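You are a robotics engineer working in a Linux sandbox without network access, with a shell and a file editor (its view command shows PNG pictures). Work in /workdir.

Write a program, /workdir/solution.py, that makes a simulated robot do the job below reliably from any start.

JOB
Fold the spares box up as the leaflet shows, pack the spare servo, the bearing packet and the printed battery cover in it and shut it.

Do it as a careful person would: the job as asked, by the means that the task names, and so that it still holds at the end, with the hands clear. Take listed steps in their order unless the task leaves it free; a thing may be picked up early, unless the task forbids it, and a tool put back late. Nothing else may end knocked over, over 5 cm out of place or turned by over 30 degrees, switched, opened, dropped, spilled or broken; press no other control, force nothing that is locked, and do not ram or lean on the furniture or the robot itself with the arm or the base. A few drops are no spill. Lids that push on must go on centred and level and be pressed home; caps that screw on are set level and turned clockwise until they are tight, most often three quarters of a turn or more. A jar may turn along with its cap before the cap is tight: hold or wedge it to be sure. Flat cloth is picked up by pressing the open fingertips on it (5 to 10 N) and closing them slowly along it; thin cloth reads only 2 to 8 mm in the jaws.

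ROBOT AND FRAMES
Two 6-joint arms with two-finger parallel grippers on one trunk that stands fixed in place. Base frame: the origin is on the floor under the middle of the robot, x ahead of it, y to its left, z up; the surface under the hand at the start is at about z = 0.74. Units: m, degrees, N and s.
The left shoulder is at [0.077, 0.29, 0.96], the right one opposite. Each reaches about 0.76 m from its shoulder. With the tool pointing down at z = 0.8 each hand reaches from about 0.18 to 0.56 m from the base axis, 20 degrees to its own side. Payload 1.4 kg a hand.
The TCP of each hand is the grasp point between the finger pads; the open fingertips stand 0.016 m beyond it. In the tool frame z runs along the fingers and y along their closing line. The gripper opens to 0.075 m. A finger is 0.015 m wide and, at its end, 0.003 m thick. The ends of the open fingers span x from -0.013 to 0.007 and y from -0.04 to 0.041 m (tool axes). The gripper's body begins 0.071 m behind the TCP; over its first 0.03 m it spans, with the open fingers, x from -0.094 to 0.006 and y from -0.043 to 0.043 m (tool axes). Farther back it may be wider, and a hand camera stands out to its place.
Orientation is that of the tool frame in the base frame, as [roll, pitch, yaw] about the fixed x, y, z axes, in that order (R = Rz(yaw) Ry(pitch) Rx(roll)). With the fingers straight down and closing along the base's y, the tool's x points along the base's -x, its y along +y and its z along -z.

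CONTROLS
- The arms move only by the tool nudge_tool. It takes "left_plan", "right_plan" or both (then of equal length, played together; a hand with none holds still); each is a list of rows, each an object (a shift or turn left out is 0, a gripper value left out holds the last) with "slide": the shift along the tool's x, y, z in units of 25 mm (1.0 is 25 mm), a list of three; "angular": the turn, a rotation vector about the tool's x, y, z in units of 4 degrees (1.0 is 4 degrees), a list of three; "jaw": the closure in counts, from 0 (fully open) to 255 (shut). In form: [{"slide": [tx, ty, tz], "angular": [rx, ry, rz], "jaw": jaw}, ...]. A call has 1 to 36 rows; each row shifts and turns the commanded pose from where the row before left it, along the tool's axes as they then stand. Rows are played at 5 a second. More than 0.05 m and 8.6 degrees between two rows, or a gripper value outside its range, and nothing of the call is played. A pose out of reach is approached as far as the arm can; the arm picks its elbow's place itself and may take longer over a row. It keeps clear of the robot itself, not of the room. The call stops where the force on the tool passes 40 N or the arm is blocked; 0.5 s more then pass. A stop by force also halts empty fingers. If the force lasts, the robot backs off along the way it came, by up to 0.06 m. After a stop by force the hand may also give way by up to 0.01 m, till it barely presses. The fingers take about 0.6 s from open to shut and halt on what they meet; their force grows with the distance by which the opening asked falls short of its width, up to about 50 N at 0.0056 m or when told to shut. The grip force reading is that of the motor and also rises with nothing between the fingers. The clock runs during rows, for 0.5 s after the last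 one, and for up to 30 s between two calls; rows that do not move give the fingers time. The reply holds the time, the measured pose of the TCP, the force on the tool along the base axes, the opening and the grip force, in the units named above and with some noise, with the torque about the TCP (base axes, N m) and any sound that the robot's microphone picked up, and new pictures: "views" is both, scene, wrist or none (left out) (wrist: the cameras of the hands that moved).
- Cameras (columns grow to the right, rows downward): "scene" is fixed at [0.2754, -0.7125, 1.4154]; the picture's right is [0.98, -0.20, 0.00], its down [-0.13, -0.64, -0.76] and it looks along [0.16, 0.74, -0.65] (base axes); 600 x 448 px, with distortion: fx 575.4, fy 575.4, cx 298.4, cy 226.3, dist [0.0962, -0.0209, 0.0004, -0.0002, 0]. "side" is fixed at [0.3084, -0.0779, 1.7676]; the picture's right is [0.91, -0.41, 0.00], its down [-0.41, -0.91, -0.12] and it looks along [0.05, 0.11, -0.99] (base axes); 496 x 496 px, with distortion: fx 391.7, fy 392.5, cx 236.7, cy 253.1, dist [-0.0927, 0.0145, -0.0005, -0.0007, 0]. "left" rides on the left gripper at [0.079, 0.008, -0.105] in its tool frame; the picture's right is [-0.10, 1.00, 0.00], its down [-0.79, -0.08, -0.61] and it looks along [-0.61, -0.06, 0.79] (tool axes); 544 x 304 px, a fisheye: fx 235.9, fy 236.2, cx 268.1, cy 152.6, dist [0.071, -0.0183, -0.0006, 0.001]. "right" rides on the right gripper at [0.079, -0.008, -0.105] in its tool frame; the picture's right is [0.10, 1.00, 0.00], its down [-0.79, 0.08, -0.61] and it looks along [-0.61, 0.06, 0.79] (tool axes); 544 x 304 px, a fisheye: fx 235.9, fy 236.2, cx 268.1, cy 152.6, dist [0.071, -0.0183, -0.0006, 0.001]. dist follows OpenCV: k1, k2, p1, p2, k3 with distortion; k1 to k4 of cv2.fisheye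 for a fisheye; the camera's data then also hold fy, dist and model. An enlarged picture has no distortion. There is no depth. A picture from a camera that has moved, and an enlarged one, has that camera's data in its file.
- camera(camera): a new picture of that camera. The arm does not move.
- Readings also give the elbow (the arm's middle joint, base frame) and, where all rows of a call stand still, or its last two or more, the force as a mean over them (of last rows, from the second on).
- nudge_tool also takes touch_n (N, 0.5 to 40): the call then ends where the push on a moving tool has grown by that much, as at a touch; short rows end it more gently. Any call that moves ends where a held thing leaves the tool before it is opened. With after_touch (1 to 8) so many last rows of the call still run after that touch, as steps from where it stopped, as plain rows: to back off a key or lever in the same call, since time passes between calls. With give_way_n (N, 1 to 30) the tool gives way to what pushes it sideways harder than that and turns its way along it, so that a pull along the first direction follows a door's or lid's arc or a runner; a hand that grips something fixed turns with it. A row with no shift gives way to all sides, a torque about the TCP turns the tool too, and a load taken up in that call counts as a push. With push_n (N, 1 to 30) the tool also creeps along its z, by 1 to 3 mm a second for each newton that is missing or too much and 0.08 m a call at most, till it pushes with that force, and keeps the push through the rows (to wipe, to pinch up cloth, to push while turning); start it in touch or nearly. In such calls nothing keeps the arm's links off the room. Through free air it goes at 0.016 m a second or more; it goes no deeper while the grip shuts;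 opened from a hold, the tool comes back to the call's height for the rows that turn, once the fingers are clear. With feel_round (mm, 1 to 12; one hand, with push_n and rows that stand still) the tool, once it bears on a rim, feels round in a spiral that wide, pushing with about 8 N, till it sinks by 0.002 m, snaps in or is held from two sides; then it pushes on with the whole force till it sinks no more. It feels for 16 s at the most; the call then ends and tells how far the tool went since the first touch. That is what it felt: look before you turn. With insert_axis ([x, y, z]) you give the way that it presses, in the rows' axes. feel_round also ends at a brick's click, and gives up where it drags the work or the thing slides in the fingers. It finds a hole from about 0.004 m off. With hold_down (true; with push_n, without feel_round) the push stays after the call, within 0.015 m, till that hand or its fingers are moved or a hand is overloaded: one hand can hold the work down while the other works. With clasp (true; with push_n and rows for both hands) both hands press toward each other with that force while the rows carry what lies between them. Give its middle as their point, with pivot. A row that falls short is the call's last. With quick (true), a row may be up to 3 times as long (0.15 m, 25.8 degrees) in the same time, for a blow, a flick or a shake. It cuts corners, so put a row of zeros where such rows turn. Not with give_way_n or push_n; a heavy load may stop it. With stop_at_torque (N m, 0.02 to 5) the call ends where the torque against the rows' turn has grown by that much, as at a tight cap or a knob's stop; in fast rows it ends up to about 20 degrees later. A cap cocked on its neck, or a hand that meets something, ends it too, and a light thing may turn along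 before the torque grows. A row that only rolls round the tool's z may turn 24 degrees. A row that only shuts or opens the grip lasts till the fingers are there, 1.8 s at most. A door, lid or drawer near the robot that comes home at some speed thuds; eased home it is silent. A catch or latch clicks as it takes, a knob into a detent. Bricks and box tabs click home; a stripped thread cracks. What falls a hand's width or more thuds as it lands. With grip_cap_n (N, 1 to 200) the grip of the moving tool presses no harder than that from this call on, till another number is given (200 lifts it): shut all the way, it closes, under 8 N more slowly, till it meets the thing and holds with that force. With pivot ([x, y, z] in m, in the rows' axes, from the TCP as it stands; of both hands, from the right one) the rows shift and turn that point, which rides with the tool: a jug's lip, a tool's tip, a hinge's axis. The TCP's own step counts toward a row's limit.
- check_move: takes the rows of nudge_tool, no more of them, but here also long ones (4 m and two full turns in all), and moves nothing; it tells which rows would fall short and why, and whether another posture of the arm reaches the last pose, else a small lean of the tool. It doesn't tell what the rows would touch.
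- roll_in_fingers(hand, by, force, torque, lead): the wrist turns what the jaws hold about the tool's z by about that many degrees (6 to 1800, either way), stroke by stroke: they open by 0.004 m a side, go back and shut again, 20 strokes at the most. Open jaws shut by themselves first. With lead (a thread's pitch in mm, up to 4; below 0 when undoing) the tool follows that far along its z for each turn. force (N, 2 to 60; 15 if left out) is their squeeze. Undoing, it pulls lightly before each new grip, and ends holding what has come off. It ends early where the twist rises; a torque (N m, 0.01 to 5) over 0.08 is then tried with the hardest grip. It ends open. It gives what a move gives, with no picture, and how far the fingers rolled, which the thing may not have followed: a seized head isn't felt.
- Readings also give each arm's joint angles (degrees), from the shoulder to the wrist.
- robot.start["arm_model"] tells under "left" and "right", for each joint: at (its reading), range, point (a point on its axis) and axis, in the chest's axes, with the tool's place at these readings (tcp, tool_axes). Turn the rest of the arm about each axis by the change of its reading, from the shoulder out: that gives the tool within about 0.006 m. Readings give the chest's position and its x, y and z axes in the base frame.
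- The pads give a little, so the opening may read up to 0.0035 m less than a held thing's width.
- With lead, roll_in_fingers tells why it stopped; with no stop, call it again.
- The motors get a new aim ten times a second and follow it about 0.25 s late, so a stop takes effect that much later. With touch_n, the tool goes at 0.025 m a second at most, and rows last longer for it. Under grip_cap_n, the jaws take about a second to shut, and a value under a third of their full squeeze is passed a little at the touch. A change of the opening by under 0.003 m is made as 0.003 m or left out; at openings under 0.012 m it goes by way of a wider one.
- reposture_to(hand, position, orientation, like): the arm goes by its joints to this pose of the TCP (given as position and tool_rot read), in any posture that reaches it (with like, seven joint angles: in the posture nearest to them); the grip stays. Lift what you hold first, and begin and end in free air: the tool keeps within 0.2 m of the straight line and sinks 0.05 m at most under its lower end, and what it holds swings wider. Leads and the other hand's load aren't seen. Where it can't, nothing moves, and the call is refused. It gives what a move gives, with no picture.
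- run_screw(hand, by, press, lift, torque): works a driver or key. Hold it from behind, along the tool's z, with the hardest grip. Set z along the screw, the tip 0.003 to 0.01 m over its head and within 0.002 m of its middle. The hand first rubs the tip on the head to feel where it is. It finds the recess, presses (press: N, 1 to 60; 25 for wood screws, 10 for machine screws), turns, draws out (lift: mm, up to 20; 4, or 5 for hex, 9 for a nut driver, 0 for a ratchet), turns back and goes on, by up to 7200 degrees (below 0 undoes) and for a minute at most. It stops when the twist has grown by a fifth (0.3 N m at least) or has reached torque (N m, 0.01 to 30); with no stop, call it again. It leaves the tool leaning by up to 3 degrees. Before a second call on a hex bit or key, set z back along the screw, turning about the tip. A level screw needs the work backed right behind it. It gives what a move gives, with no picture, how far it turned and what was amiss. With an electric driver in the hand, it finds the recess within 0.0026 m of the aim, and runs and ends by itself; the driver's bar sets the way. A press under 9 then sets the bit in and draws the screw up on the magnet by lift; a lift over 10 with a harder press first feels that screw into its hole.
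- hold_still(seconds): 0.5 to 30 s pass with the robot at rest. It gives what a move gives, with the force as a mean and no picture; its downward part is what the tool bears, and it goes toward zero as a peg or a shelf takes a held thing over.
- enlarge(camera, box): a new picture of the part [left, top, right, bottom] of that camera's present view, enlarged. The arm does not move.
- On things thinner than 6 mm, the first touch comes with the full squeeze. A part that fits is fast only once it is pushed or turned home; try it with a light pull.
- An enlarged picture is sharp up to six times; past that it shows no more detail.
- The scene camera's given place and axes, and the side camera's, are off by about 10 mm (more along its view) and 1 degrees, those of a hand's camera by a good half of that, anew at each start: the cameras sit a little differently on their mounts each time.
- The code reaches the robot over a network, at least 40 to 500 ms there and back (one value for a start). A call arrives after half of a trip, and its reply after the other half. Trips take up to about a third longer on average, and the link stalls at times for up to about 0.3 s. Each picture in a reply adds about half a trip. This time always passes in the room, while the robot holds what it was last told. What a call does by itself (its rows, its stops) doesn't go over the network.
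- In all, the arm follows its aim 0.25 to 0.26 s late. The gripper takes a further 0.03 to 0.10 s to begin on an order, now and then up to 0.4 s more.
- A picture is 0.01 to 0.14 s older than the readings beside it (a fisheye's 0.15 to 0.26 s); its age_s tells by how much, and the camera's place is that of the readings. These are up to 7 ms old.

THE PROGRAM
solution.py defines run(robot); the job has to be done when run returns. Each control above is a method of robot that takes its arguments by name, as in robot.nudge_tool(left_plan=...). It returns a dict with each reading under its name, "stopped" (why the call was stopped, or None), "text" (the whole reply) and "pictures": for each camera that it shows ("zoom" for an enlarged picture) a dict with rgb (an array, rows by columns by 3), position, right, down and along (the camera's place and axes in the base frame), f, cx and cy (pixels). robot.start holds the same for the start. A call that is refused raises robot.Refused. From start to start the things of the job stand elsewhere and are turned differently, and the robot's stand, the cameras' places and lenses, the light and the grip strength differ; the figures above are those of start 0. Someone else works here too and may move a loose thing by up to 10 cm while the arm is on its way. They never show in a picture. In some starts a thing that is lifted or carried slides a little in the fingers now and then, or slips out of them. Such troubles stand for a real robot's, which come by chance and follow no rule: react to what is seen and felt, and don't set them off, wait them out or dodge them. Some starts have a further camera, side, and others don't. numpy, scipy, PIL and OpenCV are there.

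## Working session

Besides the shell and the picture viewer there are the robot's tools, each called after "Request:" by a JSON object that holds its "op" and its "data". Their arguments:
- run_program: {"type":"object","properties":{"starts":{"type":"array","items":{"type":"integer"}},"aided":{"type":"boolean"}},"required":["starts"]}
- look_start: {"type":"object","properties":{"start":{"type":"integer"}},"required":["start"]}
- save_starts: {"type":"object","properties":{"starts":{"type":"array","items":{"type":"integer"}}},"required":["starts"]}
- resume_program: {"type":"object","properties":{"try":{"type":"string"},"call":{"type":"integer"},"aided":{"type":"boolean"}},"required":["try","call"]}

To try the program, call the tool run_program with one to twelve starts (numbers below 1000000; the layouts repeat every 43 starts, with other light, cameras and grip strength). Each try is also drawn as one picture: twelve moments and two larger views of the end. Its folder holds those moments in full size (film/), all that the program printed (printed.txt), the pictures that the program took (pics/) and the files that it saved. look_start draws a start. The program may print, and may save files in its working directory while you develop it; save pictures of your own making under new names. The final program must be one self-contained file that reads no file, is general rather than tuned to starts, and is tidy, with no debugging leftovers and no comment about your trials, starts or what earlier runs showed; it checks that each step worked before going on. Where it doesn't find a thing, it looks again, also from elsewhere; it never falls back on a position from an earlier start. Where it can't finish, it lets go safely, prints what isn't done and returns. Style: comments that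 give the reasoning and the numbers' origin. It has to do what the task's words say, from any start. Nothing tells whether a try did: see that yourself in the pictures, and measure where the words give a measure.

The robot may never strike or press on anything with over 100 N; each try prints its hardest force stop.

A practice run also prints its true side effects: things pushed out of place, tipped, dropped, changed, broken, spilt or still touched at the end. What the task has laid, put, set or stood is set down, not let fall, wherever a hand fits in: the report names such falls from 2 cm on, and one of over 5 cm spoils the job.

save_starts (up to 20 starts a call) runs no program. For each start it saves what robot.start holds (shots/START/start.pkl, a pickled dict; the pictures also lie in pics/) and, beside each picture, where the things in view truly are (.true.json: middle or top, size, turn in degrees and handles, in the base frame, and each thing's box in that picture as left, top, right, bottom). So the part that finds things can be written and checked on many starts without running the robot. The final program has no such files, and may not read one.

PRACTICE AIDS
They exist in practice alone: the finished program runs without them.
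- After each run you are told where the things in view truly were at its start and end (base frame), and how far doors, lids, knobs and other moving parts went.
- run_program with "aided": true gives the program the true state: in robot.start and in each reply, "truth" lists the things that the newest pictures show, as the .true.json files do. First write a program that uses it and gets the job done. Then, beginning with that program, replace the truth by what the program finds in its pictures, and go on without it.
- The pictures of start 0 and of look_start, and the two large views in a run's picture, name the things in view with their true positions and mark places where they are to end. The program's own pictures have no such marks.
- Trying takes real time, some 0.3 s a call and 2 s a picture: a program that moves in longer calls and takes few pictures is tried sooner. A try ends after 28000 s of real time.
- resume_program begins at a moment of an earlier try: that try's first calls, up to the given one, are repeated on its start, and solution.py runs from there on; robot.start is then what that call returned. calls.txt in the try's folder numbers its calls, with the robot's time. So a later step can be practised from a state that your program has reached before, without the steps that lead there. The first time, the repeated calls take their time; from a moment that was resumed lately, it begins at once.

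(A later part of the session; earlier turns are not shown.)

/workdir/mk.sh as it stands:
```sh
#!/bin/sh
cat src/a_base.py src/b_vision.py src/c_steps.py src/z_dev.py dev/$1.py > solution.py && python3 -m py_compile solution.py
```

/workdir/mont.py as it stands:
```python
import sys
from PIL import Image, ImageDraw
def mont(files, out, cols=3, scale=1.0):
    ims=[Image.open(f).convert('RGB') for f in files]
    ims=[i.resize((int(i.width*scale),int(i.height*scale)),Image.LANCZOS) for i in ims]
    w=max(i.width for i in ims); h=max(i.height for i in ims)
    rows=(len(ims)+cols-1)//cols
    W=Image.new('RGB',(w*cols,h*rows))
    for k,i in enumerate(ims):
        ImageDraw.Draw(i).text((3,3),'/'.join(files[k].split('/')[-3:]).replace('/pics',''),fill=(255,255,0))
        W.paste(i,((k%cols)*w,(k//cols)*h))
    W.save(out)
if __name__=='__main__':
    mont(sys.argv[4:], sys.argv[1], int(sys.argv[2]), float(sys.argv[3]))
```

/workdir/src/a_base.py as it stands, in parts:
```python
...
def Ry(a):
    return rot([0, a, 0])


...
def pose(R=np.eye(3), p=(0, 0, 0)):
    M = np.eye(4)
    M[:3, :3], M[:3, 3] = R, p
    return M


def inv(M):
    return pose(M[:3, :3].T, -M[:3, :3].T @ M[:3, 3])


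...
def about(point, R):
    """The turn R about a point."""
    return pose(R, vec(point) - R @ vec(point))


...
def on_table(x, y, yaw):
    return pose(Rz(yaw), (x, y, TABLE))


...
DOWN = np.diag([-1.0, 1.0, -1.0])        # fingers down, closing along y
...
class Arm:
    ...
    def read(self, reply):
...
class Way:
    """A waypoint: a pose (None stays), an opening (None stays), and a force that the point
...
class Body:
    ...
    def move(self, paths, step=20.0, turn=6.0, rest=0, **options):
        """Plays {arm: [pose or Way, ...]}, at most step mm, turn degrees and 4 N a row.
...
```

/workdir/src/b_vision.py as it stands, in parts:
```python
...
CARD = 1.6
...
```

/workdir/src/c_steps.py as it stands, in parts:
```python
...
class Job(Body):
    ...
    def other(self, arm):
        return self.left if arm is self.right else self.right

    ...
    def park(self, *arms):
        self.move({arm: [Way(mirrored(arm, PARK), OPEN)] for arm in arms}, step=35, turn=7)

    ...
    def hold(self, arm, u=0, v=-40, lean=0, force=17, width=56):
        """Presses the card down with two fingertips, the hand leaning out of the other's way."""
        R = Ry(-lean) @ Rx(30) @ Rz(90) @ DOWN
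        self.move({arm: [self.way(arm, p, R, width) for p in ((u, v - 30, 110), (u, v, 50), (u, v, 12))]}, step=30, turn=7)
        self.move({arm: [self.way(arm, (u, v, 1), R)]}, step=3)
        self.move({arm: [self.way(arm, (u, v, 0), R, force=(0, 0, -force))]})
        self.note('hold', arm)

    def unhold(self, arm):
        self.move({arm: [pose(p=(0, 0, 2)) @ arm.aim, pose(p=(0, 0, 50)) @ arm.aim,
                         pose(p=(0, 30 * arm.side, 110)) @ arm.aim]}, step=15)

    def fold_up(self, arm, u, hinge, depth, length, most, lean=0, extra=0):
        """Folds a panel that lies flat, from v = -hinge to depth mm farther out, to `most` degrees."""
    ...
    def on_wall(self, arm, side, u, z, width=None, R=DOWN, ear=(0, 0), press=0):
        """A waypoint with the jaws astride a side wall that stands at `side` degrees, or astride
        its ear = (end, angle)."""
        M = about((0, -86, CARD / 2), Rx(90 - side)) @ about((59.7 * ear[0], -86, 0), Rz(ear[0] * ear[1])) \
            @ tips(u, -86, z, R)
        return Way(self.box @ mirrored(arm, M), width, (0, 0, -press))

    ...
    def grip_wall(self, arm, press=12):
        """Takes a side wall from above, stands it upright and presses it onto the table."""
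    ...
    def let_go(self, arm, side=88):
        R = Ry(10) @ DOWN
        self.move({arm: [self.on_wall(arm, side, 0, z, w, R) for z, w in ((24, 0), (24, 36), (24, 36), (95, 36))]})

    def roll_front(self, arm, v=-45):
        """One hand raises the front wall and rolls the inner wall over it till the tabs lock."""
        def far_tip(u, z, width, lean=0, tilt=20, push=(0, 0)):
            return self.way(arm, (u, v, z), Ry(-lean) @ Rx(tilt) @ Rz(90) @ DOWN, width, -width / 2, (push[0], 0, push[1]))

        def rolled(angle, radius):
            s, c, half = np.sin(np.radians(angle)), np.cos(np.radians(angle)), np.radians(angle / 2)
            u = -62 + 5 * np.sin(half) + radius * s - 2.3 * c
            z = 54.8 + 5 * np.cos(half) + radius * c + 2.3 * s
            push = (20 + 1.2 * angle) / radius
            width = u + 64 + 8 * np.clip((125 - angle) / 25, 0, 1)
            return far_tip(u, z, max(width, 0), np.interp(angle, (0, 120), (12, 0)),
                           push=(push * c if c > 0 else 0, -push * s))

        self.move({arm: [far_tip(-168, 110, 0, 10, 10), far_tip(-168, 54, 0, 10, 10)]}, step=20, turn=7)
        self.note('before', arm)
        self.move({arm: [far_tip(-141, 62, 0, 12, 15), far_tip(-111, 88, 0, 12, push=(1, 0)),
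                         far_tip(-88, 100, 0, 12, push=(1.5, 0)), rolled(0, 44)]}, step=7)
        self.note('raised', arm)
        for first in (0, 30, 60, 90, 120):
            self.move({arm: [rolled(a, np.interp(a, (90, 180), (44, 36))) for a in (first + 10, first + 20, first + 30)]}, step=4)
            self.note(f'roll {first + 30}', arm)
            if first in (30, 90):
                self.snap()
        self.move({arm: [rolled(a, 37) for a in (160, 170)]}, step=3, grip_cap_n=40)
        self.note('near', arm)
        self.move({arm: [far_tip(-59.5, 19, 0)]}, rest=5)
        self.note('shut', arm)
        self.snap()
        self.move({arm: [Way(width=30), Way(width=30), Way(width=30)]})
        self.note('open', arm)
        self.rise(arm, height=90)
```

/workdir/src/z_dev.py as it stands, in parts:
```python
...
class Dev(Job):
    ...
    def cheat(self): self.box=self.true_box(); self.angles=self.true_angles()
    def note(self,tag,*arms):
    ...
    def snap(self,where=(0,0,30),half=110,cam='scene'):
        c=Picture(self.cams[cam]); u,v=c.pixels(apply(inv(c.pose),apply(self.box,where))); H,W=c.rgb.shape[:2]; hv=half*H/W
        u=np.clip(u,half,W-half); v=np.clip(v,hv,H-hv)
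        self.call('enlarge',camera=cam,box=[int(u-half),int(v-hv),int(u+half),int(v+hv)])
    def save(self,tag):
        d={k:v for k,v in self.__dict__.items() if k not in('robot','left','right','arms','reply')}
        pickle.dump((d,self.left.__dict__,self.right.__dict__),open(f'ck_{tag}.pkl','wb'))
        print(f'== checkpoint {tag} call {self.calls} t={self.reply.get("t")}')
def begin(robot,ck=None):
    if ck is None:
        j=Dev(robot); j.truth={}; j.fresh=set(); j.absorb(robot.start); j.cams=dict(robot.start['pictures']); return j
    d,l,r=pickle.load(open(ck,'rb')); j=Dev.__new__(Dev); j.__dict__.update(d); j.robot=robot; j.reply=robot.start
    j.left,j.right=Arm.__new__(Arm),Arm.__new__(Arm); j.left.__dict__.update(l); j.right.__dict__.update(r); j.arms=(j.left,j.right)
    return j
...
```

```bash
cd /workdir && ./lg 220; d=$(ls -d runs/* | tail -1); python3 mont.py /tmp/a.png 2 0.7 $(ls $d/pics/*zoom.png | tail -4)
```

```text
# runs/035_start6
133 walls      bk=-1 Lbe=91 Lfe=87 Lw=1 Ls=87 Rbe=91 Rfe=87 Rw?=1 Rs=88 top=1 | dbox[2.  1.  0.3] z1 t0 | L[-2.1 85.4 22.7] lag[ 1.  0.  1.  0. -0. -0.] w1 g52 F[-3.  2.  0.] | R[ -4.2 -86.7  23.2] lag[ 2. -1.  1. -0. -0
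134 tipped     bk=-2 fr=76 Lbe=91 Lfe=88 Lw=1 Ls=87 Rbe=91 Rfe=89 Rw?=1 Rs=89 top=1 | dbox[42.9 -4.5  0.6] z60 t75 | L[-22.3  88.8  68. ] lag[ 1.  1. -1.  1.  0.  0.] w1 g52 F[ 0. -0.  5.] | R[-24.8 -86.8  65.7] lag[2. 3
136 creased    fr=35 Lbe=91 Lfe=86 Lw=1 Ls=81 Rbe=91 Rfe=86 Rw?=1 Rs=86 top=1 | dbox[1.5 0.5 0.1] z0 t0 | L[ 0.4 89.1 95. ] lag[-2. -0. -0.  0. -0. -0.] w36 g0 F[ 0.  1. -1.] | R[ -3.9 -90.8  94. ] lag[ 2.  1.  1.  0. -1
137 end        fr=35 Lbe=91 Lfe=86 Lw?=1 Ls=81 Rbe=91 Rfe=86 Rw?=1 Rs=86 top=1 | dbox[1.5 0.5 0.1] z0 t0
== checkpoint tipped call 137 t=375.1
141 wall       fr=35 Lbe=91 Lfe=89 Lw?=1 Ls=92 Rbe=91 Rfe=86 Rw?=1 Rs=86 top=1 | dbox[1.1 4.  0.3] z0 t0 | L[-2.5 83.5 17.9] lag[ 2. -2.  6. -0. -0. -0.] w1 g52 F[-0.  1. 11.]
142 before     fr=35 Lbe=91 Lfe=89 Lw=1 Ls=92 Rbe=91 Rfe=86 Rw?=1 Rs=86 top=1 | dbox[0. 0. 0.] z0 t0 | R[-170.7  -46.4   52.6] lag[ 3.  1.  1.  0. -1. -0.] w0 g40 F[-1. -2.  1.]
143 raised     fr=83 in=5 Lbe=91 Lfe=90 Lw=1 Ls=92 Rbe=91 Rfe=89 Rw?=1 Rs=85 top=6 | dbox[0. 0. 0.] z0 t0 | R[-70.7 -44.9 101.6] lag[ 3. -0.  1.  0. -1.  0.] w8 g0 F[-2. -2. -0.]
144 roll 30    fr=90 in=13 Lbe=91 Lfe=90 Lw=1 Ls=92 Rbe=91 Rfe=90 Rw?=1 Rs=85 top=14 | dbox[0. 0. 0.] z0 t0 | R[-57.8 -45.2  96.3] lag[ 2.  0.  0.  0. -0.  0.] w32 g0 F[-2. -1.  1.]
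145 roll 60    fr=90 in=14 Lbe=91 Lfe=90 Lw=1 Ls=92 Rbe=91 Rfe=93 Rw?=1 Rs=85 top=46 | dbox[0. 0. 0.] z0 t0 | R[-45.9 -45.1  79.7] lag[-1.  0.  1.  0.  0.  0.] w50 g0 F[-2. -2.  2.]
147 roll 90    fr=90 in=16 Lbe=91 Lfe=90 Lw=1 Ls=92 Rbe=91 Rfe=94 Rw?=1 Rs=87 top=74 | dbox[0. 0. 0.] z0 t0 | R[-42.2 -45.   57.2] lag[-1. -0.  2.  0.  0.  0.] w56 g0 F[-1. -1.  2.]
148 roll 120   fr=89 in=48 Lbe=91 Lfe=90 Lw=1 Ls=92 Rbe=91 Rfe=91 Rw?=1 Rs=88 top=76 | dbox[0. 0. 0.] z0 t0 | R[-44.2 -45.5  34.7] lag[ 1.  1.  4.  0. -0.  0.] w45 g0 F[-1. -1.  3.]
150 roll 150   fr=89 in=73 Lbe=91 Lfe=90 Lw=1 Ls=92 Rbe=91 Rfe=90 Rw?=1 Rs=88 top=77 | dbox[0. 0. 0.] z0 t0 | R[-50.9 -44.5  21.6] lag[ 1. -0.  2. -0. -0.  0.] w28 g0 F[ 1. -0.  3.]
151 near       fr=89 in=91 Lbe=91 Lfe=90 Lw=1 Ls=92 Rbe=91 Rfe=90 Rw?=1 Rs=88 top=77 | dbox[0. 0. 0.] z0 t0 | R[-56.8 -44.6  16.3] lag[ 1. -0.  3. -0.  0.  0.] w16 g0 F[2. 0. 1.]
152 shut       fr=90 in=108 Lbe=91 Lfe=90 Lw=1 Ls=91 Rbe=91 Rfe=90 Rw?=1 Rs=89 top=72 | dbox[0. 0. 0.] z0 t0 | R[-60.  -44.7  16.6] lag[ 0. -0.  2. -0. -0.  0.] w6 g48 F[ 2.  0. -1.]
154 open       fr=90 in=94 Lbe=91 Lfe=90 Lw=1 Ls=91 Rbe=91 Rfe=90 Rw?=1 Rs=89 top=70 | dbox[0. 0. 0.] z0 t0 | R[-59.6 -44.5  16.7] lag[ 0. -1.  2. -0. -0.  0.] w30 g0 F[ 1.  1. -1.]
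159 end        fr?=51 in=58 Lbe=91 Lfe=87 Lw?=1 Ls=81 Rbe?=91 Rfe=87 Rw?=1 Rs=86 top?=43 | dbox[-1.  0.  0.] z0 t0
== checkpoint front call 159 t=None
```

```bash
cd /workdir && python3 - <<'EOF'
s=open('src/c_steps.py').read()
old=s[s.index("        self.move({arm: [rolled(a, 37) for a in (160, 170)]}"):s.index("        self.move({arm: [Way(width=30), Way(width=30), Way(width=30)]})")]
new='''        self.move({arm: [far_tip(-47, 26, 17)]}, step=3, grip_cap_n=14)
        self.note('near', arm)
        self.move({arm: [far_tip(-59.5, 26, 0)]}, rest=4)
        self.note('shut', arm)
        for z, f in ((24, 8), (20, 14), (15, 18), (10, 20)):
            self.move({arm: [far_tip(-59.5, z, 0, push=(0, -f))]}, step=2, rest=1)
            self.note(f'down {z}', arm)
        self.move({arm: [far_tip(-59.5, 12, 0)]})
'''
s=s.replace(old,new)
s=s.replace("""            if first in (30, 90):
                self.snap()
""","")
open('src/c_steps.py','w').write(s)
EOF
cat > dev/x7.py <<'EOF'
def experiment(robot):
    j=begin(robot,'/workdir/runs/035_start6/ck_tipped.pkl'); L,R=j.arms
    j.cheat(); j.grip_wall(L)
    j.cheat(); j.roll_front(R)
    j.park(R); j.let_go(L); j.park(L); j.snap(); j.note('end'); j.save('front')
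EOF
./mk.sh x7
```

```text
(no output)
```

Request:
{"op": "resume_program", "data": {"try": "035_start6", "call": 137, "aided": true}}

```text
start 6: the program ran to its end; ended at 422 s after 24 calls; force stops 0; side effects: none; picture: runs/036_start6/film.png
truly, at the start (base frame, m): spares box middle [0.373, 0.037, 0.741], turned -91.0 degrees; spare servo middle [0.334, 0.242, 0.75], turned -49.0 degrees; spares box inside top [0.374, 0.037, 0.742], turned -91.0 degrees; bearing packet middle [0.511, 0.222, 0.749], turned 95.0 degrees; printed battery cover middle [0.392, -0.167, 0.749], turned 151.0 degrees; spares box right front ear middle [0.281, -0.074, 0.741], turned to -0.0 degrees (shut 90.0, open 0.0); spares box left side middle [0.375, 0.15, 0.741], turned to -0.0 degrees (shut 90.0, open 0.0); spares box left front ear middle [0.286, 0.152, 0.741], turned to -0.0 degrees (shut 90.0, open 0.0); spares box right side middle [0.37, -0.076, 0.741], turned to -0.0 degrees (shut 90.0, open 0.0); spares box front wall middle [0.284, 0.039, 0.741], turned to -0.0 degrees (shut 90.0, open 0.0); spares box wall top middle [0.254, 0.04, 0.741], turned to -0.0 degrees (shut 90.0, open 0.0); spares box inner wall middle [0.225, 0.04, 0.741], turned to -0.0 degrees (shut 90.0, open 0.0); spares box left back ear middle [0.464, 0.148, 0.741], turned to 0.0 degrees (shut 90.0, open 0.0); white tray middle [0.465, 0.405, 0.758], turned -90.0 degrees; spares box right back ear middle [0.459, -0.077, 0.741], turned to 0.0 degrees (shut 90.0, open 0.0); orange plug middle [0.345, -0.262, 0.746], turned -90.0 degrees
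truly, at the end (base frame, m): spares box middle [0.389, 0.009, 0.741], turned -89.0 degrees; spare servo middle [0.334, 0.242, 0.75], turned -49.0 degrees; spares box inside top [0.39, 0.009, 0.742], turned -89.0 degrees; bearing packet middle [0.511, 0.222, 0.749], turned 95.0 degrees; printed battery cover middle [0.456, -0.169, 0.749], turned 150.0 degrees; orange plug middle [0.345, -0.262, 0.746], turned -90.0 degrees; yellow plug middle [0.3, -0.382, 0.746], turned -90.0 degrees; red plug middle [0.435, -0.262, 0.746], turned -90.0 degrees; blue plug middle [0.39, -0.382, 0.746], turned -90.0 degrees; spares box left side middle [0.387, 0.099, 0.768], turned to 81.3 degrees (shut 90.0, open 0.0); spares box right side middle [0.39, -0.079, 0.768], turned to 85.9 degrees (shut 90.0, open 0.0); spares box left front ear middle [0.326, 0.069, 0.772], turned to 86.9 degrees (shut 90.0, open 0.0); spares box right front ear middle [0.329, -0.051, 0.77], turned to 87.3 degrees (shut 90.0, open 0.0); white tray middle [0.465, 0.405, 0.758], turned -90.0 degrees; spares box left back ear middle [0.447, 0.072, 0.772], turned to 91.1 degrees (shut 90.0, open 0.0); spares box inner wall middle [0.316, 0.008, 0.802], turned to 40.5 degrees (shut 90.0, open 0.0)
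truly, parts that move: spares box right front ear turns from 90 (shut) to 0 (open) degrees: -0 at the start, -0 to 95.1 on the way, 87.3 at the end; spares box left side turns from 90 (shut) to 0 (open) degrees: -0 at the start, -0 to 91.5 on the way, 81.3 at the end; spares box left front ear turns from 90 (shut) to 0 (open) degrees: -0 at the start, -0 to 90 on the way, 86.9 at the end; spares box right side turns from 90 (shut) to 0 (open) degrees: -0 at the start, -0 to 90.1 on the way, 85.9 at the end; spares box front wall turns from 90 (shut) to 0 (open) degrees: -0 at the start, -0 to 90.4 on the way, 50.5 at the end; spares box wall top turns from 90 (shut) to 0 (open) degrees: -0 at the start, -0 to 99.6 on the way, 55.7 at the end; spares box inner wall turns from 90 (shut) to 0 (open) degrees: -0 at the start, -0 to 70.7 on the way, 40.5 at the end; spares box left back ear turns from 90 (shut) to 0 (open) degrees: 0 at the start, 0 to 91.1 on the way, 91.1 at the end
```

```bash
cd /workdir && ./lg 220 | tail -14
```

```text
144 roll 30    fr=90 in=13 Lbe=91 Lfe=90 Lw=1 Ls=92 Rbe=91 Rfe=91 Rw?=1 Rs=85 top=14 | dbox[0. 0. 0.] z0 t0 | R[-56.5 -45.2  96.4] lag[0. 0. 0. 0. 0. 0.] w32 g0 F[-3. -1.  1.]
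145 roll 60    fr=90 in=14 Lbe=91 Lfe=90 Lw=1 Ls=92 Rbe=91 Rfe=93 Rw?=1 Rs=85 top=44 | dbox[0. 0. 0.] z0 t0 | R[-46.1 -44.9  80.3] lag[-1. -0.  0.  0.  0.  0.] w49 g0 F[-2. -1.  3.]
146 roll 90    fr=90 in=20 Lbe=91 Lfe=90 Lw=1 Ls=92 Rbe=91 Rfe=95 Rw?=1 Rs=87 top=69 | dbox[0. 0. 0.] z0 t0 | R[-41.7 -44.7  57.6] lag[-2. -0.  1. -0.  0.  0.] w56 g0 F[-1.  0.  3.]
147 roll 120   fr=89 in=24 Lbe=91 Lfe=90 Lw=1 Ls=91 Rbe=91 Rfe=90 Rw?=1 Rs=90 top=99 | dbox[0. 0. 0.] z0 t0 | R[-44.6 -45.1  35.1] lag[ 1.  0.  4.  0. -0. -0.] w45 g0 F[-1. -1.  2.]
148 roll 150   fr=89 in=48 Lbe=91 Lfe=90 Lw=1 Ls=91 Rbe=91 Rfe=90 Rw?=1 Rs=90 top=100 | dbox[0. 0. 0.] z0 t0 | R[-50.5 -43.4  22.8] lag[ 1. -2.  1. -0. -0.  0.] w28 g0 F[ 1. -1.  3.]
149 near       fr=89 in=65 Lbe=91 Lfe=90 Lw=1 Ls=91 Rbe=91 Rfe=90 Rw?=1 Rs=90 top=99 | dbox[0. 0. 0.] z0 t0 | R[-54.6 -43.1  23.4] lag[-1. -2.  3. -0.  0. -0.] w16 g7 F[ 4.  2. -4.]
150 shut       fr=89 in=70 Lbe=91 Lfe=90 Lw=1 Ls=91 Rbe=91 Rfe=90 Rw?=1 Rs=90 top=95 | dbox[0. 0. 0.] z0 t0 | R[-55.2 -43.   23.3] lag[-4. -2.  3. -1.  1. -0.] w15 g10 F[3. 2. 0.]
151 down 24    fr=89 in=70 Lbe=91 Lfe=90 Lw=1 Ls=91 Rbe=91 Rfe=90 Rw?=1 Rs=90 top=95 | dbox[0. 0. 0.] z0 t0 | R[-56.9 -42.9  21.6] lag[-3. -2.  2. -0.  1. -0.] w15 g9 F[3. 0. 5.]
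152 down 20    fr=89 in=70 Lbe=91 Lfe=90 Lw=1 Ls=91 Rbe=91 Rfe=90 Rw?=1 Rs=90 top=95 | dbox[ 0.   0.  -0.3] z0 t0 | R[-57.9 -44.1  19.9] lag[-1. -1.  0.  0.  1. -0.] w15 g9 F[ 1.  0. 16.]
153 down 15    fr=89 in=71 Lbe=91 Lfe=90 Lw=1 Ls=91 Rbe=91 Rfe=90 Rw?=1 Rs=90 top=95 | dbox[ 0.   0.  -0.3] z0 t0 | R[-58.4 -44.1  16.9] lag[-1. -1. -2.  0.  1. -0.] w15 g11 F[-0. -1. 20.]
154 down 10    fr=89 in=71 Lbe=91 Lfe=90 Lw=1 Ls=91 Rbe=91 Rfe=90 Rw?=1 Rs=90 top=95 | dbox[ 0.   0.  -0.3] z0 t0 | R[-59.5 -45.1  13.7] lag[ 0. -0. -4.  0.  1. -0.] w16 g13 F[-1. -2. 23.]
156 open       fr=89 in=64 Lbe=91 Lfe=90 Lw=1 Ls=91 Rbe=91 Rfe=90 Rw?=1 Rs=90 top=92 | dbox[ 0.   0.  -0.3] z0 t0 | R[-54.4 -43.2  18.5] lag[-5. -2. -7.  0.  2. -0.] w30 g0 F[ 0. -0.  0.]
161 end        fr?=50 in=40 Lbe=91 Lfe=87 Lw?=1 Ls=81 Rbe?=91 Rfe=87 Rw?=1 Rs=86 top?=56 | dbox[-1.  1.  0.] z0 t0
== checkpoint front call 161 t=None
```

```bash
cd /workdir && python3 - <<'EOF'
s=open('src/c_steps.py').read()
old=s[s.index("        self.move({arm: [far_tip(-47, 26, 17)]}"):s.index("        self.move({arm: [Way(width=30), Way(width=30), Way(width=30)]})")]
new='''        self.move({arm: [far_tip(-49, 21, 16)]}, step=3, grip_cap_n=200)
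        self.note('near', arm)
        self.move({arm: [far_tip(-58, 21, 4)]}, step=2, rest=3)
        self.note('shut4', arm)
        self.move({arm: [far_tip(-60, 21, 0)]}, rest=3)
        self.note('shut', arm)
        self.snap()
'''
s=s.replace(old,new)
s=s.replace("np.interp(a, (90, 180), (44, 36))","np.interp(a, (30, 90, 130, 160), (44, 27, 27, 33))")
s=s.replace("push = (20 + 1.2 * angle) / radius","push = 160 / radius")
open('src/c_steps.py','w').write(s)
EOF
./mk.sh x7
```

```text
(no output)
```

Request:
{"op": "resume_program", "data": {"try": "035_start6", "call": 137, "aided": true}}

```text
start 6: the program ran to its end; ended at 421 s after 21 calls; force stops 0; side effects: none; picture: runs/037_start6/film.png
truly, at the start (base frame, m): spares box middle [0.373, 0.037, 0.741], turned -91.0 degrees; spare servo middle [0.334, 0.242, 0.75], turned -49.0 degrees; spares box inside top [0.374, 0.037, 0.742], turned -91.0 degrees; bearing packet middle [0.511, 0.222, 0.749], turned 95.0 degrees; printed battery cover middle [0.392, -0.167, 0.749], turned 151.0 degrees; spares box right front ear middle [0.281, -0.074, 0.741], turned to -0.0 degrees (shut 90.0, open 0.0); spares box left side middle [0.375, 0.15, 0.741], turned to -0.0 degrees (shut 90.0, open 0.0); spares box left front ear middle [0.286, 0.152, 0.741], turned to -0.0 degrees (shut 90.0, open 0.0); spares box right side middle [0.37, -0.076, 0.741], turned to -0.0 degrees (shut 90.0, open 0.0); spares box front wall middle [0.284, 0.039, 0.741], turned to -0.0 degrees (shut 90.0, open 0.0); spares box wall top middle [0.254, 0.04, 0.741], turned to -0.0 degrees (shut 90.0, open 0.0); spares box inner wall middle [0.225, 0.04, 0.741], turned to -0.0 degrees (shut 90.0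, open 0.0); spares box left back ear middle [0.464, 0.148, 0.741], turned to 0.0 degrees (shut 90.0, open 0.0); white tray middle [0.465, 0.405, 0.758], turned -90.0 degrees; spares box right back ear middle [0.459, -0.077, 0.741], turned to 0.0 degrees (shut 90.0, open 0.0); orange plug middle [0.345, -0.262, 0.746], turned -90.0 degrees
truly, at the end (base frame, m): spares box middle [0.39, 0.008, 0.741], turned -89.0 degrees; spare servo middle [0.334, 0.242, 0.75], turned -49.0 degrees; spares box inside top [0.391, 0.008, 0.742], turned -89.0 degrees; bearing packet middle [0.511, 0.222, 0.749], turned 95.0 degrees; printed battery cover middle [0.456, -0.169, 0.749], turned 150.0 degrees; orange plug middle [0.345, -0.262, 0.746], turned -90.0 degrees; yellow plug middle [0.3, -0.382, 0.746], turned -90.0 degrees; red plug middle [0.435, -0.262, 0.746], turned -90.0 degrees; blue plug middle [0.39, -0.382, 0.746], turned -90.0 degrees; spares box left side middle [0.389, 0.098, 0.768], turned to 81.3 degrees (shut 90.0, open 0.0); spares box right side middle [0.392, -0.08, 0.768], turned to 85.9 degrees (shut 90.0, open 0.0); spares box left front ear middle [0.328, 0.068, 0.772], turned to 86.9 degrees (shut 90.0, open 0.0); spares box right front ear middle [0.33, -0.052, 0.77], turned to 87.3 degrees (shut 90.0, open 0.0); white tray middle [0.465, 0.405, 0.758], turned -90.0 degrees; spares box left back ear middle [0.448, 0.07, 0.772], turned to 91.1 degrees (shut 90.0, open 0.0); spares box inner wall middle [0.317, 0.006, 0.804], turned to 46.3 degrees (shut 90.0, open 0.0)
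truly, parts that move: spares box right front ear turns from 90 (shut) to 0 (open) degrees: -0 at the start, -0 to 93.7 on the way, 87.3 at the end; spares box left side turns from 90 (shut) to 0 (open) degrees: -0 at the start, -0 to 91.5 on the way, 81.3 at the end; spares box left front ear turns from 90 (shut) to 0 (open) degrees: -0 at the start, -0 to 90.1 on the way, 86.9 at the end; spares box right side turns from 90 (shut) to 0 (open) degrees: -0 at the start, -0 to 90.6 on the way, 85.9 at the end; spares box front wall turns from 90 (shut) to 0 (open) degrees: -0 at the start, -0 to 90.5 on the way, 51.6 at the end; spares box wall top turns from 90 (shut) to 0 (open) degrees: -0 at the start, -0 to 91.6 on the way, 46.5 at the end; spares box inner wall turns from 90 (shut) to 0 (open) degrees: -0 at the start, -0 to 82.2 on the way, 46.3 at the end; spares box left back ear turns from 90 (shut) to 0 (open) degrees: 0 at the start, 0 to 91.1 on the way, 91.1 at the end
```

```bash
cd /workdir && ./lg 220 | tail -14
```

```text
141 wall       fr=35 Lbe=91 Lfe=89 Lw?=1 Ls=92 Rbe=91 Rfe=86 Rw?=1 Rs=86 top=1 | dbox[0.  2.  0.3] z0 t0 | L[ 0.6 83.9 21.3] lag[-0. -1.  3.  0.  0. -0.] w1 g52 F[-2.  3. 11.]
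142 before     fr=35 Lbe=91 Lfe=89 Lw=1 Ls=92 Rbe=91 Rfe=86 Rw?=1 Rs=86 top=1 | dbox[0. 0. 0.] z0 t0 | R[-169.9  -45.6   53.5] lag[ 2.  1.  1.  0. -0. -0.] w0 g40 F[0. 1. 1.]
143 raised     fr=90 in=6 Lbe=91 Lfe=90 Lw=1 Ls=92 Rbe=91 Rfe=90 Rw?=1 Rs=85 top=7 | dbox[0. 0. 0.] z0 t0 | R[-53.8 -42.8 108.1] lag[-14.  -2.  -5.  -0.   3.   1.] w8 g0 F[-2. -1.  0.]
144 roll 30    fr=90 in=14 Lbe=91 Lfe=90 Lw=1 Ls=92 Rbe=91 Rfe=91 Rw?=1 Rs=85 top=23 | dbox[0. 0. 0.] z0 t0 | R[-43.5 -43.2  99.1] lag[-13.  -2.  -3.  -0.   3.   1.] w32 g0 F[-3. -1.  0.]
145 roll 60    fr=90 in=13 Lbe=91 Lfe=90 Lw=1 Ls=92 Rbe=91 Rfe=94 Rw?=1 Rs=85 top=52 | dbox[0. 0. 0.] z0 t0 | R[-38.7 -43.7  75.4] lag[-12.  -1.   1.  -0.   3.   1.] w42 g0 F[-1. -0.  3.]
146 roll 90    fr=77 in=12 Lbe=91 Lfe=90 Lw=1 Ls=92 Rbe=91 Rfe=89 Rw?=1 Rs=90 top=92 | dbox[0. 0. 0.] z0 t0 | R[-52.9 -44.3  55.2] lag[ 1. -1.  4.  0. -0. -0.] w42 g0 F[-2. -1.  4.]
147 roll 120   fr=78 in=27 Lbe=91 Lfe=90 Lw=1 Ls=92 Rbe=91 Rfe=89 Rw?=1 Rs=90 top=81 | dbox[0. 0. 0.] z0 t0 | R[-54.6 -45.3  52.8] lag[ 5.  0. -7. -0. -1. -0.] w33 g4 F[-3. -3. 11.]
148 roll 150   fr=79 in=40 Lbe=91 Lfe=90 Lw=1 Ls=92 Rbe=91 Rfe=90 Rw?=1 Rs=90 top=72 | dbox[ 1. -0.  0.] z0 t0 | R[-59.5 -43.8  52. ] lag[  7.  -1. -22.  -0.  -2.   0.] w26 g7 F[-1. -4. 21.]
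149 near       fr=81 in=56 Lbe=91 Lfe=90 Lw=1 Ls=92 Rbe=91 Rfe=91 Rw?=1 Rs=91 top=62 | dbox[ 1. -0.  0.] z0 t0 | R[-61.6 -43.6  51.9] lag[  4.  -1. -31.  -1.  -1.   1.] w18 g9 F[-2. -6. 24.]
150 shut4      fr=90 in=82 Lbe=91 Lfe=90 Lw=1 Ls=92 Rbe=91 Rfe=90 Rw?=1 Rs=90 top=64 | dbox[ 1. -0.  0.] z0 t0 | R[-58.1 -42.9  53.3] lag[ -3.  -2. -32.  -1.  -0.   1.] w6 g11 F[-2. -5. 23.]
151 shut       fr=90 in=81 Lbe=91 Lfe=90 Lw=1 Ls=92 Rbe=91 Rfe=90 Rw?=1 Rs=90 top=64 | dbox[ 1. -0.  0.] z0 t0 | R[-58.  -42.7  53.2] lag[ -3.  -2. -32.  -1.  -0.   1.] w6 g12 F[-2. -6. 23.]
153 open       fr=82 in=50 Lbe=91 Lfe=90 Lw=1 Ls=92 Rbe=91 Rfe=89 Rw?=1 Rs=87 top=58 | dbox[ 1. -0.  0.] z0 t0 | R[-54.9 -42.7  53. ] lag[ -6.  -2. -32.  -1.   1.   2.] w30 g2 F[-1. -4. 22.]
158 end        fr?=52 in=46 Lbe=91 Lfe=87 Lw?=1 Ls=81 Rbe?=91 Rfe=87 Rw?=1 Rs=86 top?=46 | dbox[0. 1. 0.] z0 t0
== checkpoint front call 158 t=None
```

```bash
cd /workdir && python3 - <<'EOF'
s=open('src/c_steps.py').read()
old=s[s.index("        self.move({arm: [far_tip(-49, 21, 16)]}"):s.index("        self.move({arm: [Way(width=30), Way(width=30), Way(width=30)]})")]
new='''        self.move({arm: [far_tip(-49, 19, 16)]}, step=3, grip_cap_n=200)
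        self.note('near', arm)
        self.move({arm: [far_tip(-60, 19, 0)]}, step=2, rest=3)
        self.note('shut', arm)
        self.move({arm: [far_tip(-60, 19, 0)]}, rest=3, grip_cap_n=16)
        self.note('light', arm)
        for z, f in ((17, 12), (13, 20), (9, 22)):
            self.move({arm: [far_tip(-59.5, z, 0, push=(0, -f))]}, step=2, rest=1)
            self.note(f'down {z}', arm)
        self.move({arm: [far_tip(-59.5, 12, 0)]})
'''
s=s.replace(old,new)
s=s.replace("np.interp(a, (30, 90, 130, 160), (44, 27, 27, 33))","np.interp(a, (60, 150), (44, 38))")
s=s.replace("push = 160 / radius","push = min(40 + 4 * angle, 160) / radius")
s=s.replace("width = u + 64 + 8 * np.clip((125 - angle) / 25, 0, 1)","width = u + 64 + 14 * np.clip((135 - angle) / 25, 0, 1)")
open('src/c_steps.py','w').write(s)
EOF
./mk.sh x7
```

```text
(no output)
```

Request:
{"op": "resume_program", "data": {"try": "035_start6", "call": 137, "aided": true}}

```text
start 6: the program ran to its end; ended at 423 s after 24 calls; force stops 0; side effects: none; picture: runs/038_start6/film.png
truly, at the start (base frame, m): spares box middle [0.373, 0.037, 0.741], turned -91.0 degrees; spare servo middle [0.334, 0.242, 0.75], turned -49.0 degrees; spares box inside top [0.374, 0.037, 0.742], turned -91.0 degrees; bearing packet middle [0.511, 0.222, 0.749], turned 95.0 degrees; printed battery cover middle [0.392, -0.167, 0.749], turned 151.0 degrees; spares box right front ear middle [0.281, -0.074, 0.741], turned to -0.0 degrees (shut 90.0, open 0.0); spares box left side middle [0.375, 0.15, 0.741], turned to -0.0 degrees (shut 90.0, open 0.0); spares box left front ear middle [0.286, 0.152, 0.741], turned to -0.0 degrees (shut 90.0, open 0.0); spares box right side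 middle [0.37, -0.076, 0.741], turned to -0.0 degrees (shut 90.0, open 0.0); spares box front wall middle [0.284, 0.039, 0.741], turned to -0.0 degrees (shut 90.0, open 0.0); spares box wall top middle [0.254, 0.04, 0.741], turned to -0.0 degrees (shut 90.0, open 0.0); spares box inner wall middle [0.225, 0.04, 0.741], turned to -0.0 degrees (shut 90.0, open 0.0); spares box left back ear middle [0.464, 0.148, 0.741], turned to 0.0 degrees (shut 90.0, open 0.0); white tray middle [0.465, 0.405, 0.758], turned -90.0 degrees; spares box right back ear middle [0.459, -0.077, 0.741], turned to 0.0 degrees (shut 90.0, open 0.0); orange plug middle [0.345, -0.262, 0.746], turned -90.0 degrees
truly, at the end (base frame, m): spares box middle [0.388, 0.009, 0.741], turned -89.0 degrees; spare servo middle [0.334, 0.242, 0.75], turned -49.0 degrees; spares box inside top [0.389, 0.009, 0.742], turned -89.0 degrees; bearing packet middle [0.511, 0.222, 0.749], turned 95.0 degrees; printed battery cover middle [0.456, -0.169, 0.749], turned 150.0 degrees; orange plug middle [0.345, -0.262, 0.746], turned -90.0 degrees; yellow plug middle [0.3, -0.382, 0.746], turned -90.0 degrees; red plug middle [0.435, -0.262, 0.746], turned -90.0 degrees; blue plug middle [0.39, -0.382, 0.746], turned -90.0 degrees; spares box left side middle [0.387, 0.095, 0.768], turned to 91.4 degrees (shut 90.0, open 0.0); spares box right side middle [0.389, -0.077, 0.768], turned to 89.3 degrees (shut 90.0, open 0.0); spares box left front ear middle [0.327, 0.065, 0.767], turned to 89.6 degrees (shut 90.0, open 0.0); spares box right front ear middle [0.329, -0.048, 0.768], turned to 89.6 degrees (shut 90.0, open 0.0); white tray middle [0.465, 0.405, 0.758], turned -90.0 degrees; spares box wall top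 middle [0.328, 0.009, 0.795], turned to 89.9 degrees (shut 90.0, open 0.0); spares box left back ear middle [0.447, 0.067, 0.767], turned to 91.0 degrees (shut 90.0, open 0.0)
truly, parts that move: spares box right front ear turns from 90 (shut) to 0 (open) degrees: -0 at the start, -0 to 93.5 on the way, 89.6 at the end; spares box left side turns from 90 (shut) to 0 (open) degrees: -0 at the start, -0 to 91.5 on the way, 91.4 at the end; spares box left front ear turns from 90 (shut) to 0 (open) degrees: -0 at the start, -0 to 90 on the way, 89.6 at the end; spares box right side turns from 90 (shut) to 0 (open) degrees: -0 at the start, -0 to 90.1 on the way, 89.3 at the end; spares box front wall turns from 90 (shut) to 0 (open) degrees: -0 at the start, -0 to 90.5 on the way, 89.5 at the end; spares box wall top turns from 90 (shut) to 0 (open) degrees: -0 at the start, -0 to 101.4 on the way, 89.9 at the end; spares box inner wall turns from 90 (shut) to 0 (open) degrees: -0 at the start, -0 to 107 on the way, 89.4 at the end; spares box left back ear turns from 90 (shut) to 0 (open) degrees: 0 at the start, 0 to 91.1 on the way, 91 at the end
```

```bash
cd /workdir && ./lg 220 | tail -16
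```

```text
143 raised     fr=85 in=5 Lbe=91 Lfe=90 Lw=1 Ls=92 Rbe=91 Rfe=89 Rw?=1 Rs=85 top=6 | dbox[0. 0. 0.] z0 t0 | R[-70.9 -44.5 101.9] lag[-0. -0.  0.  0.  0.  0.] w14 g0 F[-2. -2. -0.]
144 roll 30    fr=90 in=14 Lbe=91 Lfe=90 Lw=1 Ls=92 Rbe=91 Rfe=91 Rw?=1 Rs=85 top=21 | dbox[0. 0. 0.] z0 t0 | R[-52.3 -45.2  95.6] lag[-7.  0.  0.  0.  1.  1.] w38 g0 F[-3.  0. -1.]
145 roll 60    fr=90 in=13 Lbe=91 Lfe=90 Lw=1 Ls=92 Rbe=91 Rfe=94 Rw?=1 Rs=85 top=50 | dbox[0. 0. 0.] z0 t0 | R[-45.3 -46.   77.7] lag[-5.  1.  3.  0.  1.  0.] w56 g0 F[-2. -1.  2.]
146 roll 90    fr=87 in=12 Lbe=91 Lfe=90 Lw=1 Ls=92 Rbe=91 Rfe=90 Rw?=1 Rs=88 top=85 | dbox[0. 0. 0.] z0 t0 | R[-47.6 -46.2  53.6] lag[ 0.  1.  5.  0. -0.  0.] w62 g0 F[-0.  0.  1.]
147 roll 120   fr=88 in=34 Lbe=91 Lfe=90 Lw=1 Ls=92 Rbe=91 Rfe=90 Rw?=1 Rs=90 top=90 | dbox[0. 0. 0.] z0 t0 | R[-48.1 -46.1  35.4] lag[ 1.  1.  4.  0. -0.  0.] w50 g0 F[-2. -2.  2.]
148 roll 150   fr=90 in=46 Lbe=91 Lfe=90 Lw=1 Ls=91 Rbe=91 Rfe=90 Rw?=1 Rs=90 top=101 | dbox[ 0.   0.  -0.3] z0 t0 | R[-50.5 -43.6  23.9] lag[ 1. -2.  0. -0. -0.  0.] w27 g0 F[ 1. -1.  3.]
149 near       fr=90 in=62 Lbe=91 Lfe=90 Lw=1 Ls=91 Rbe=91 Rfe=90 Rw?=1 Rs=90 top=100 | dbox[ 0.   0.  -0.3] z0 t0 | R[-55.  -43.   21.2] lag[-2. -2. -2. -0.  0.  0.] w17 g7 F[ 3. -1.  5.]
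150 shut       fr=90 in=107 Lbe=91 Lfe=90 Lw=1 Ls=91 Rbe=91 Rfe=90 Rw?=1 Rs=89 top=73 | dbox[0. 0. 0.] z0 t0 | R[-60.1 -43.2  22. ] lag[ 0. -2. -3. -0.  0. -0.] w6 g52 F[2. 0. 3.]
151 light      fr=90 in=107 Lbe=91 Lfe=90 Lw=1 Ls=91 Rbe=91 Rfe=90 Rw?=1 Rs=89 top=73 | dbox[0. 0. 0.] z0 t0 | R[-60.  -43.3  22. ] lag[-0. -2. -3. -0.  0. -0.] w6 g18 F[2. 0. 3.]
152 down 17    fr=90 in=105 Lbe=91 Lfe=90 Lw=1 Ls=91 Rbe=91 Rfe=90 Rw?=1 Rs=89 top=76 | dbox[0. 0. 0.] z0 t0 | R[-61.3 -44.2  19.8] lag[ 2. -1. -3.  0.  0.  0.] w6 g15 F[ 1.  0. 16.]
   NOTE 153 None ['heard: click, click']
153 down 13    fr=90 in=92 Lbe=91 Lfe=90 Lw=1 Ls=91 Rbe=91 Rfe=90 Rw?=1 Rs=89 top=88 | dbox[0. 0. 0.] z0 t0 | R[-63.7 -45.4  14.6] lag[ 4.  0. -2.  0. -0.  0.] w6 g17 F[-0. -1. 23.]
154 down 9     fr=90 in=92 Lbe=91 Lfe=90 Lw=1 Ls=91 Rbe=91 Rfe=90 Rw?=1 Rs=89 top=89 | dbox[0. 0. 0.] z0 t0 | R[-64.6 -45.4   6.4] lag[ 5.  0.  3.  0. -1.  0.] w6 g17 F[-0.  1. 22.]
156 open       fr=90 in=90 Lbe=91 Lfe=90 Lw=1 Ls=91 Rbe=91 Rfe=90 Rw?=1 Rs=89 top=90 | dbox[-0.  -1.  -0.3] z0 t0 | R[-69.8 -45.6   5.5] lag[11.  1.  7.  1. -2. -0.] w30 g0 F[ 1.  1. -2.]
161 end        fr?=90 in?=89 Lbe=91 Lfe=90 Lw?=1 Ls=91 Rbe?=91 Rfe=90 Rw?=1 Rs=89 top=90 | dbox[-2.   1.  -0.3] z0 t0
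== checkpoint front call 161 t=None
```

```bash
cd /workdir
python3 - <<'EOF'
s=open('src/c_steps.py').read()
s+='''
    def carry(self, arm, goal):
        """Slides the box, held by a side wall, to a new place."""
        self.move({arm: [goal @ inv(self.box) @ arm.aim]}, step=8, turn=3, rest=1)
        self.box = goal

    def crease_back(self, goal, most=80):
        """Both hands take the sides and tip the box onto its back wall."""
        R = Ry(-48) @ DOWN

        def both(legs, **options):
            self.move({arm: legs(arm) for arm in self.arms}, **options)

        both(lambda arm: [self.on_wall(arm, 90, 15, z, 36, R) for z in (110, 70)], step=30, turn=7)
        both(lambda arm: [self.on_wall(arm, 90, 15, 28, 36, R)], step=12)
        both(lambda arm: [self.on_wall(arm, 90, 15, 28, 0, R)], rest=4, grip_cap_n=200)
        self.note('walls', *self.arms)
        held = {arm: inv(self.box) @ arm.aim for arm in self.arms}

        def tipped(arm, box, angle):
            shift = (255 - box[0, 3]) * (1 - np.cos(np.radians(angle))) / (1 - np.cos(np.radians(most)))
            M = box @ pose(p=(shift, 0, 0)) @ about((62, 0, CARD / 2), Ry(angle))
            return Way(M @ held[arm], force=(0, 0, -angle / 40))

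        both(lambda arm: [tipped(arm, self.box, a) for a in np.linspace(0, most, 19)], rest=2)
        self.note('tipped', *self.arms)
        self.snap()
        both(lambda arm: [tipped(arm, goal, a) for a in np.linspace(most, 0, 16)], rest=1)
        self.box = goal
        both(lambda arm: [self.on_wall(arm, 90, 15, z, w, R) for z, w in ((28, 0), (28, 36), (28, 36), (110, 36))])
        self.note('creased', *self.arms)
'''
open('src/c_steps.py','w').write(s)
EOF
cat > dev/x9.py <<'EOF'
def experiment(robot):
    j=begin(robot,'/workdir/runs/038_start6/ck_front.pkl'); L,R=j.arms
    j.cheat(); j.grip_wall(L,press=0); j.carry(L,on_table(330,0,0)); j.let_go(L,90); j.note('carried',L); j.park(L)
    for arm in (R,L):
        o=j.other(arm); j.cheat(); j.hold(o,175,lean=12)
        j.cheat(); j.fold_up(arm,190,82.4,47.1,106,176,lean=15,extra=3); j.park(arm); j.unhold(o); j.park(o)
    j.snap((100,0,30),140); j.note('wings'); j.save('wings')
    j.cheat(); j.crease_back(on_table(340,0,0)); j.park(L,R); j.snap((100,0,30),140); j.note('end'); j.save('open')
EOF
./mk.sh x9
```

```text
(no output)
```

Request:
{"op": "resume_program", "data": {"try": "038_start6", "call": 161, "aided": true}}

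```text
start 6: the program ran to its end; ended at 540 s after 45 calls; force stops 0; side effects: none; picture: runs/039_start6/film.png
truly, at the start (base frame, m): spares box middle [0.373, 0.037, 0.741], turned -91.0 degrees; spare servo middle [0.334, 0.242, 0.75], turned -49.0 degrees; spares box inside top [0.374, 0.037, 0.742], turned -91.0 degrees; bearing packet middle [0.511, 0.222, 0.749], turned 95.0 degrees; printed battery cover middle [0.392, -0.167, 0.749], turned 151.0 degrees; spares box right front ear middle [0.281, -0.074, 0.741], turned to -0.0 degrees (shut 90.0, open 0.0); spares box left side middle [0.375, 0.15, 0.741], turned to -0.0 degrees (shut 90.0, open 0.0); spares box left front ear middle [0.286, 0.152, 0.741], turned to -0.0 degrees (shut 90.0, open 0.0); spares box right side middle [0.37, -0.076, 0.741], turned to -0.0 degrees (shut 90.0, open 0.0); spares box front wall middle [0.284, 0.039, 0.741], turned to -0.0 degrees (shut 90.0, open 0.0); spares box wall top middle [0.254, 0.04, 0.741], turned to -0.0 degrees (shut 90.0, open 0.0); spares box inner wall middle [0.225, 0.04, 0.741], turned to -0.0 degrees (shut 90.0, open 0.0); spares box left back ear middle [0.464, 0.148, 0.741], turned to 0.0 degrees (shut 90.0, open 0.0); white tray middle [0.465, 0.405, 0.758], turned -90.0 degrees; spares box right back ear middle [0.459, -0.077, 0.741], turned to 0.0 degrees (shut 90.0, open 0.0); orange plug middle [0.345, -0.262, 0.746], turned -90.0 degrees
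truly, at the end (base frame, m): spares box middle [0.354, 0.004, 0.741], turned -90.0 degrees; spare servo middle [0.334, 0.242, 0.75], turned -49.0 degrees; spares box inside top [0.355, 0.004, 0.742], turned -90.0 degrees; bearing packet middle [0.511, 0.222, 0.749], turned 95.0 degrees; printed battery cover middle [0.456, -0.169, 0.749], turned 151.0 degrees; orange plug middle [0.345, -0.262, 0.746], turned -90.0 degrees; yellow plug middle [0.3, -0.382, 0.746], turned -90.0 degrees; spares box left side middle [0.353, 0.09, 0.768], turned to 89.8 degrees (shut 90.0, open 0.0); red plug middle [0.435, -0.262, 0.746], turned -90.0 degrees; blue plug middle [0.39, -0.382, 0.746], turned -90.0 degrees; spares box left front ear middle [0.293, 0.06, 0.768], turned to 89.6 degrees (shut 90.0, open 0.0); white tray middle [0.465, 0.405, 0.758], turned -90.0 degrees; spares box right side middle [0.354, -0.083, 0.768], turned to 89.2 degrees (shut 90.0, open 0.0); spares box left back ear middle [0.413, 0.061, 0.768], turned to 89.4 degrees (shut 90.0, open 0.0); spares box right front ear middle [0.294, -0.054, 0.768], turned to 89.6 degrees (shut 90.0, open 0.0); spares box wall top middle [0.294, 0.003, 0.795], turned to 89.8 degrees (shut 90.0, open 0.0)
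truly, parts that move: spares box right front ear turns from 90 (shut) to 0 (open) degrees: -0 at the start, -0 to 93.5 on the way, 89.6 at the end; spares box left side turns from 90 (shut) to 0 (open) degrees: -0 at the start, -0 to 91.5 on the way, 89.8 at the end; spares box left front ear turns from 90 (shut) to 0 (open) degrees: -0 at the start, -0 to 90 on the way, 89.6 at the end; spares box right side turns from 90 (shut) to 0 (open) degrees: -0 at the start, -0 to 90.1 on the way, 89.2 at the end; spares box front wall turns from 90 (shut) to 0 (open) degrees: -0 at the start, -0 to 90.5 on the way, 89.5 at the end; spares box wall top turns from 90 (shut) to 0 (open) degrees: -0 at the start, -0 to 101.4 on the way, 89.8 at the end; spares box inner wall turns from 90 (shut) to 0 (open) degrees: -0 at the start, -0 to 107 on the way, 89.4 at the end; spares box left back ear turns from 90 (shut) to 0 (open) degrees: 0 at the start, 0 to 91.1 on the way, 89.4 at the end
```

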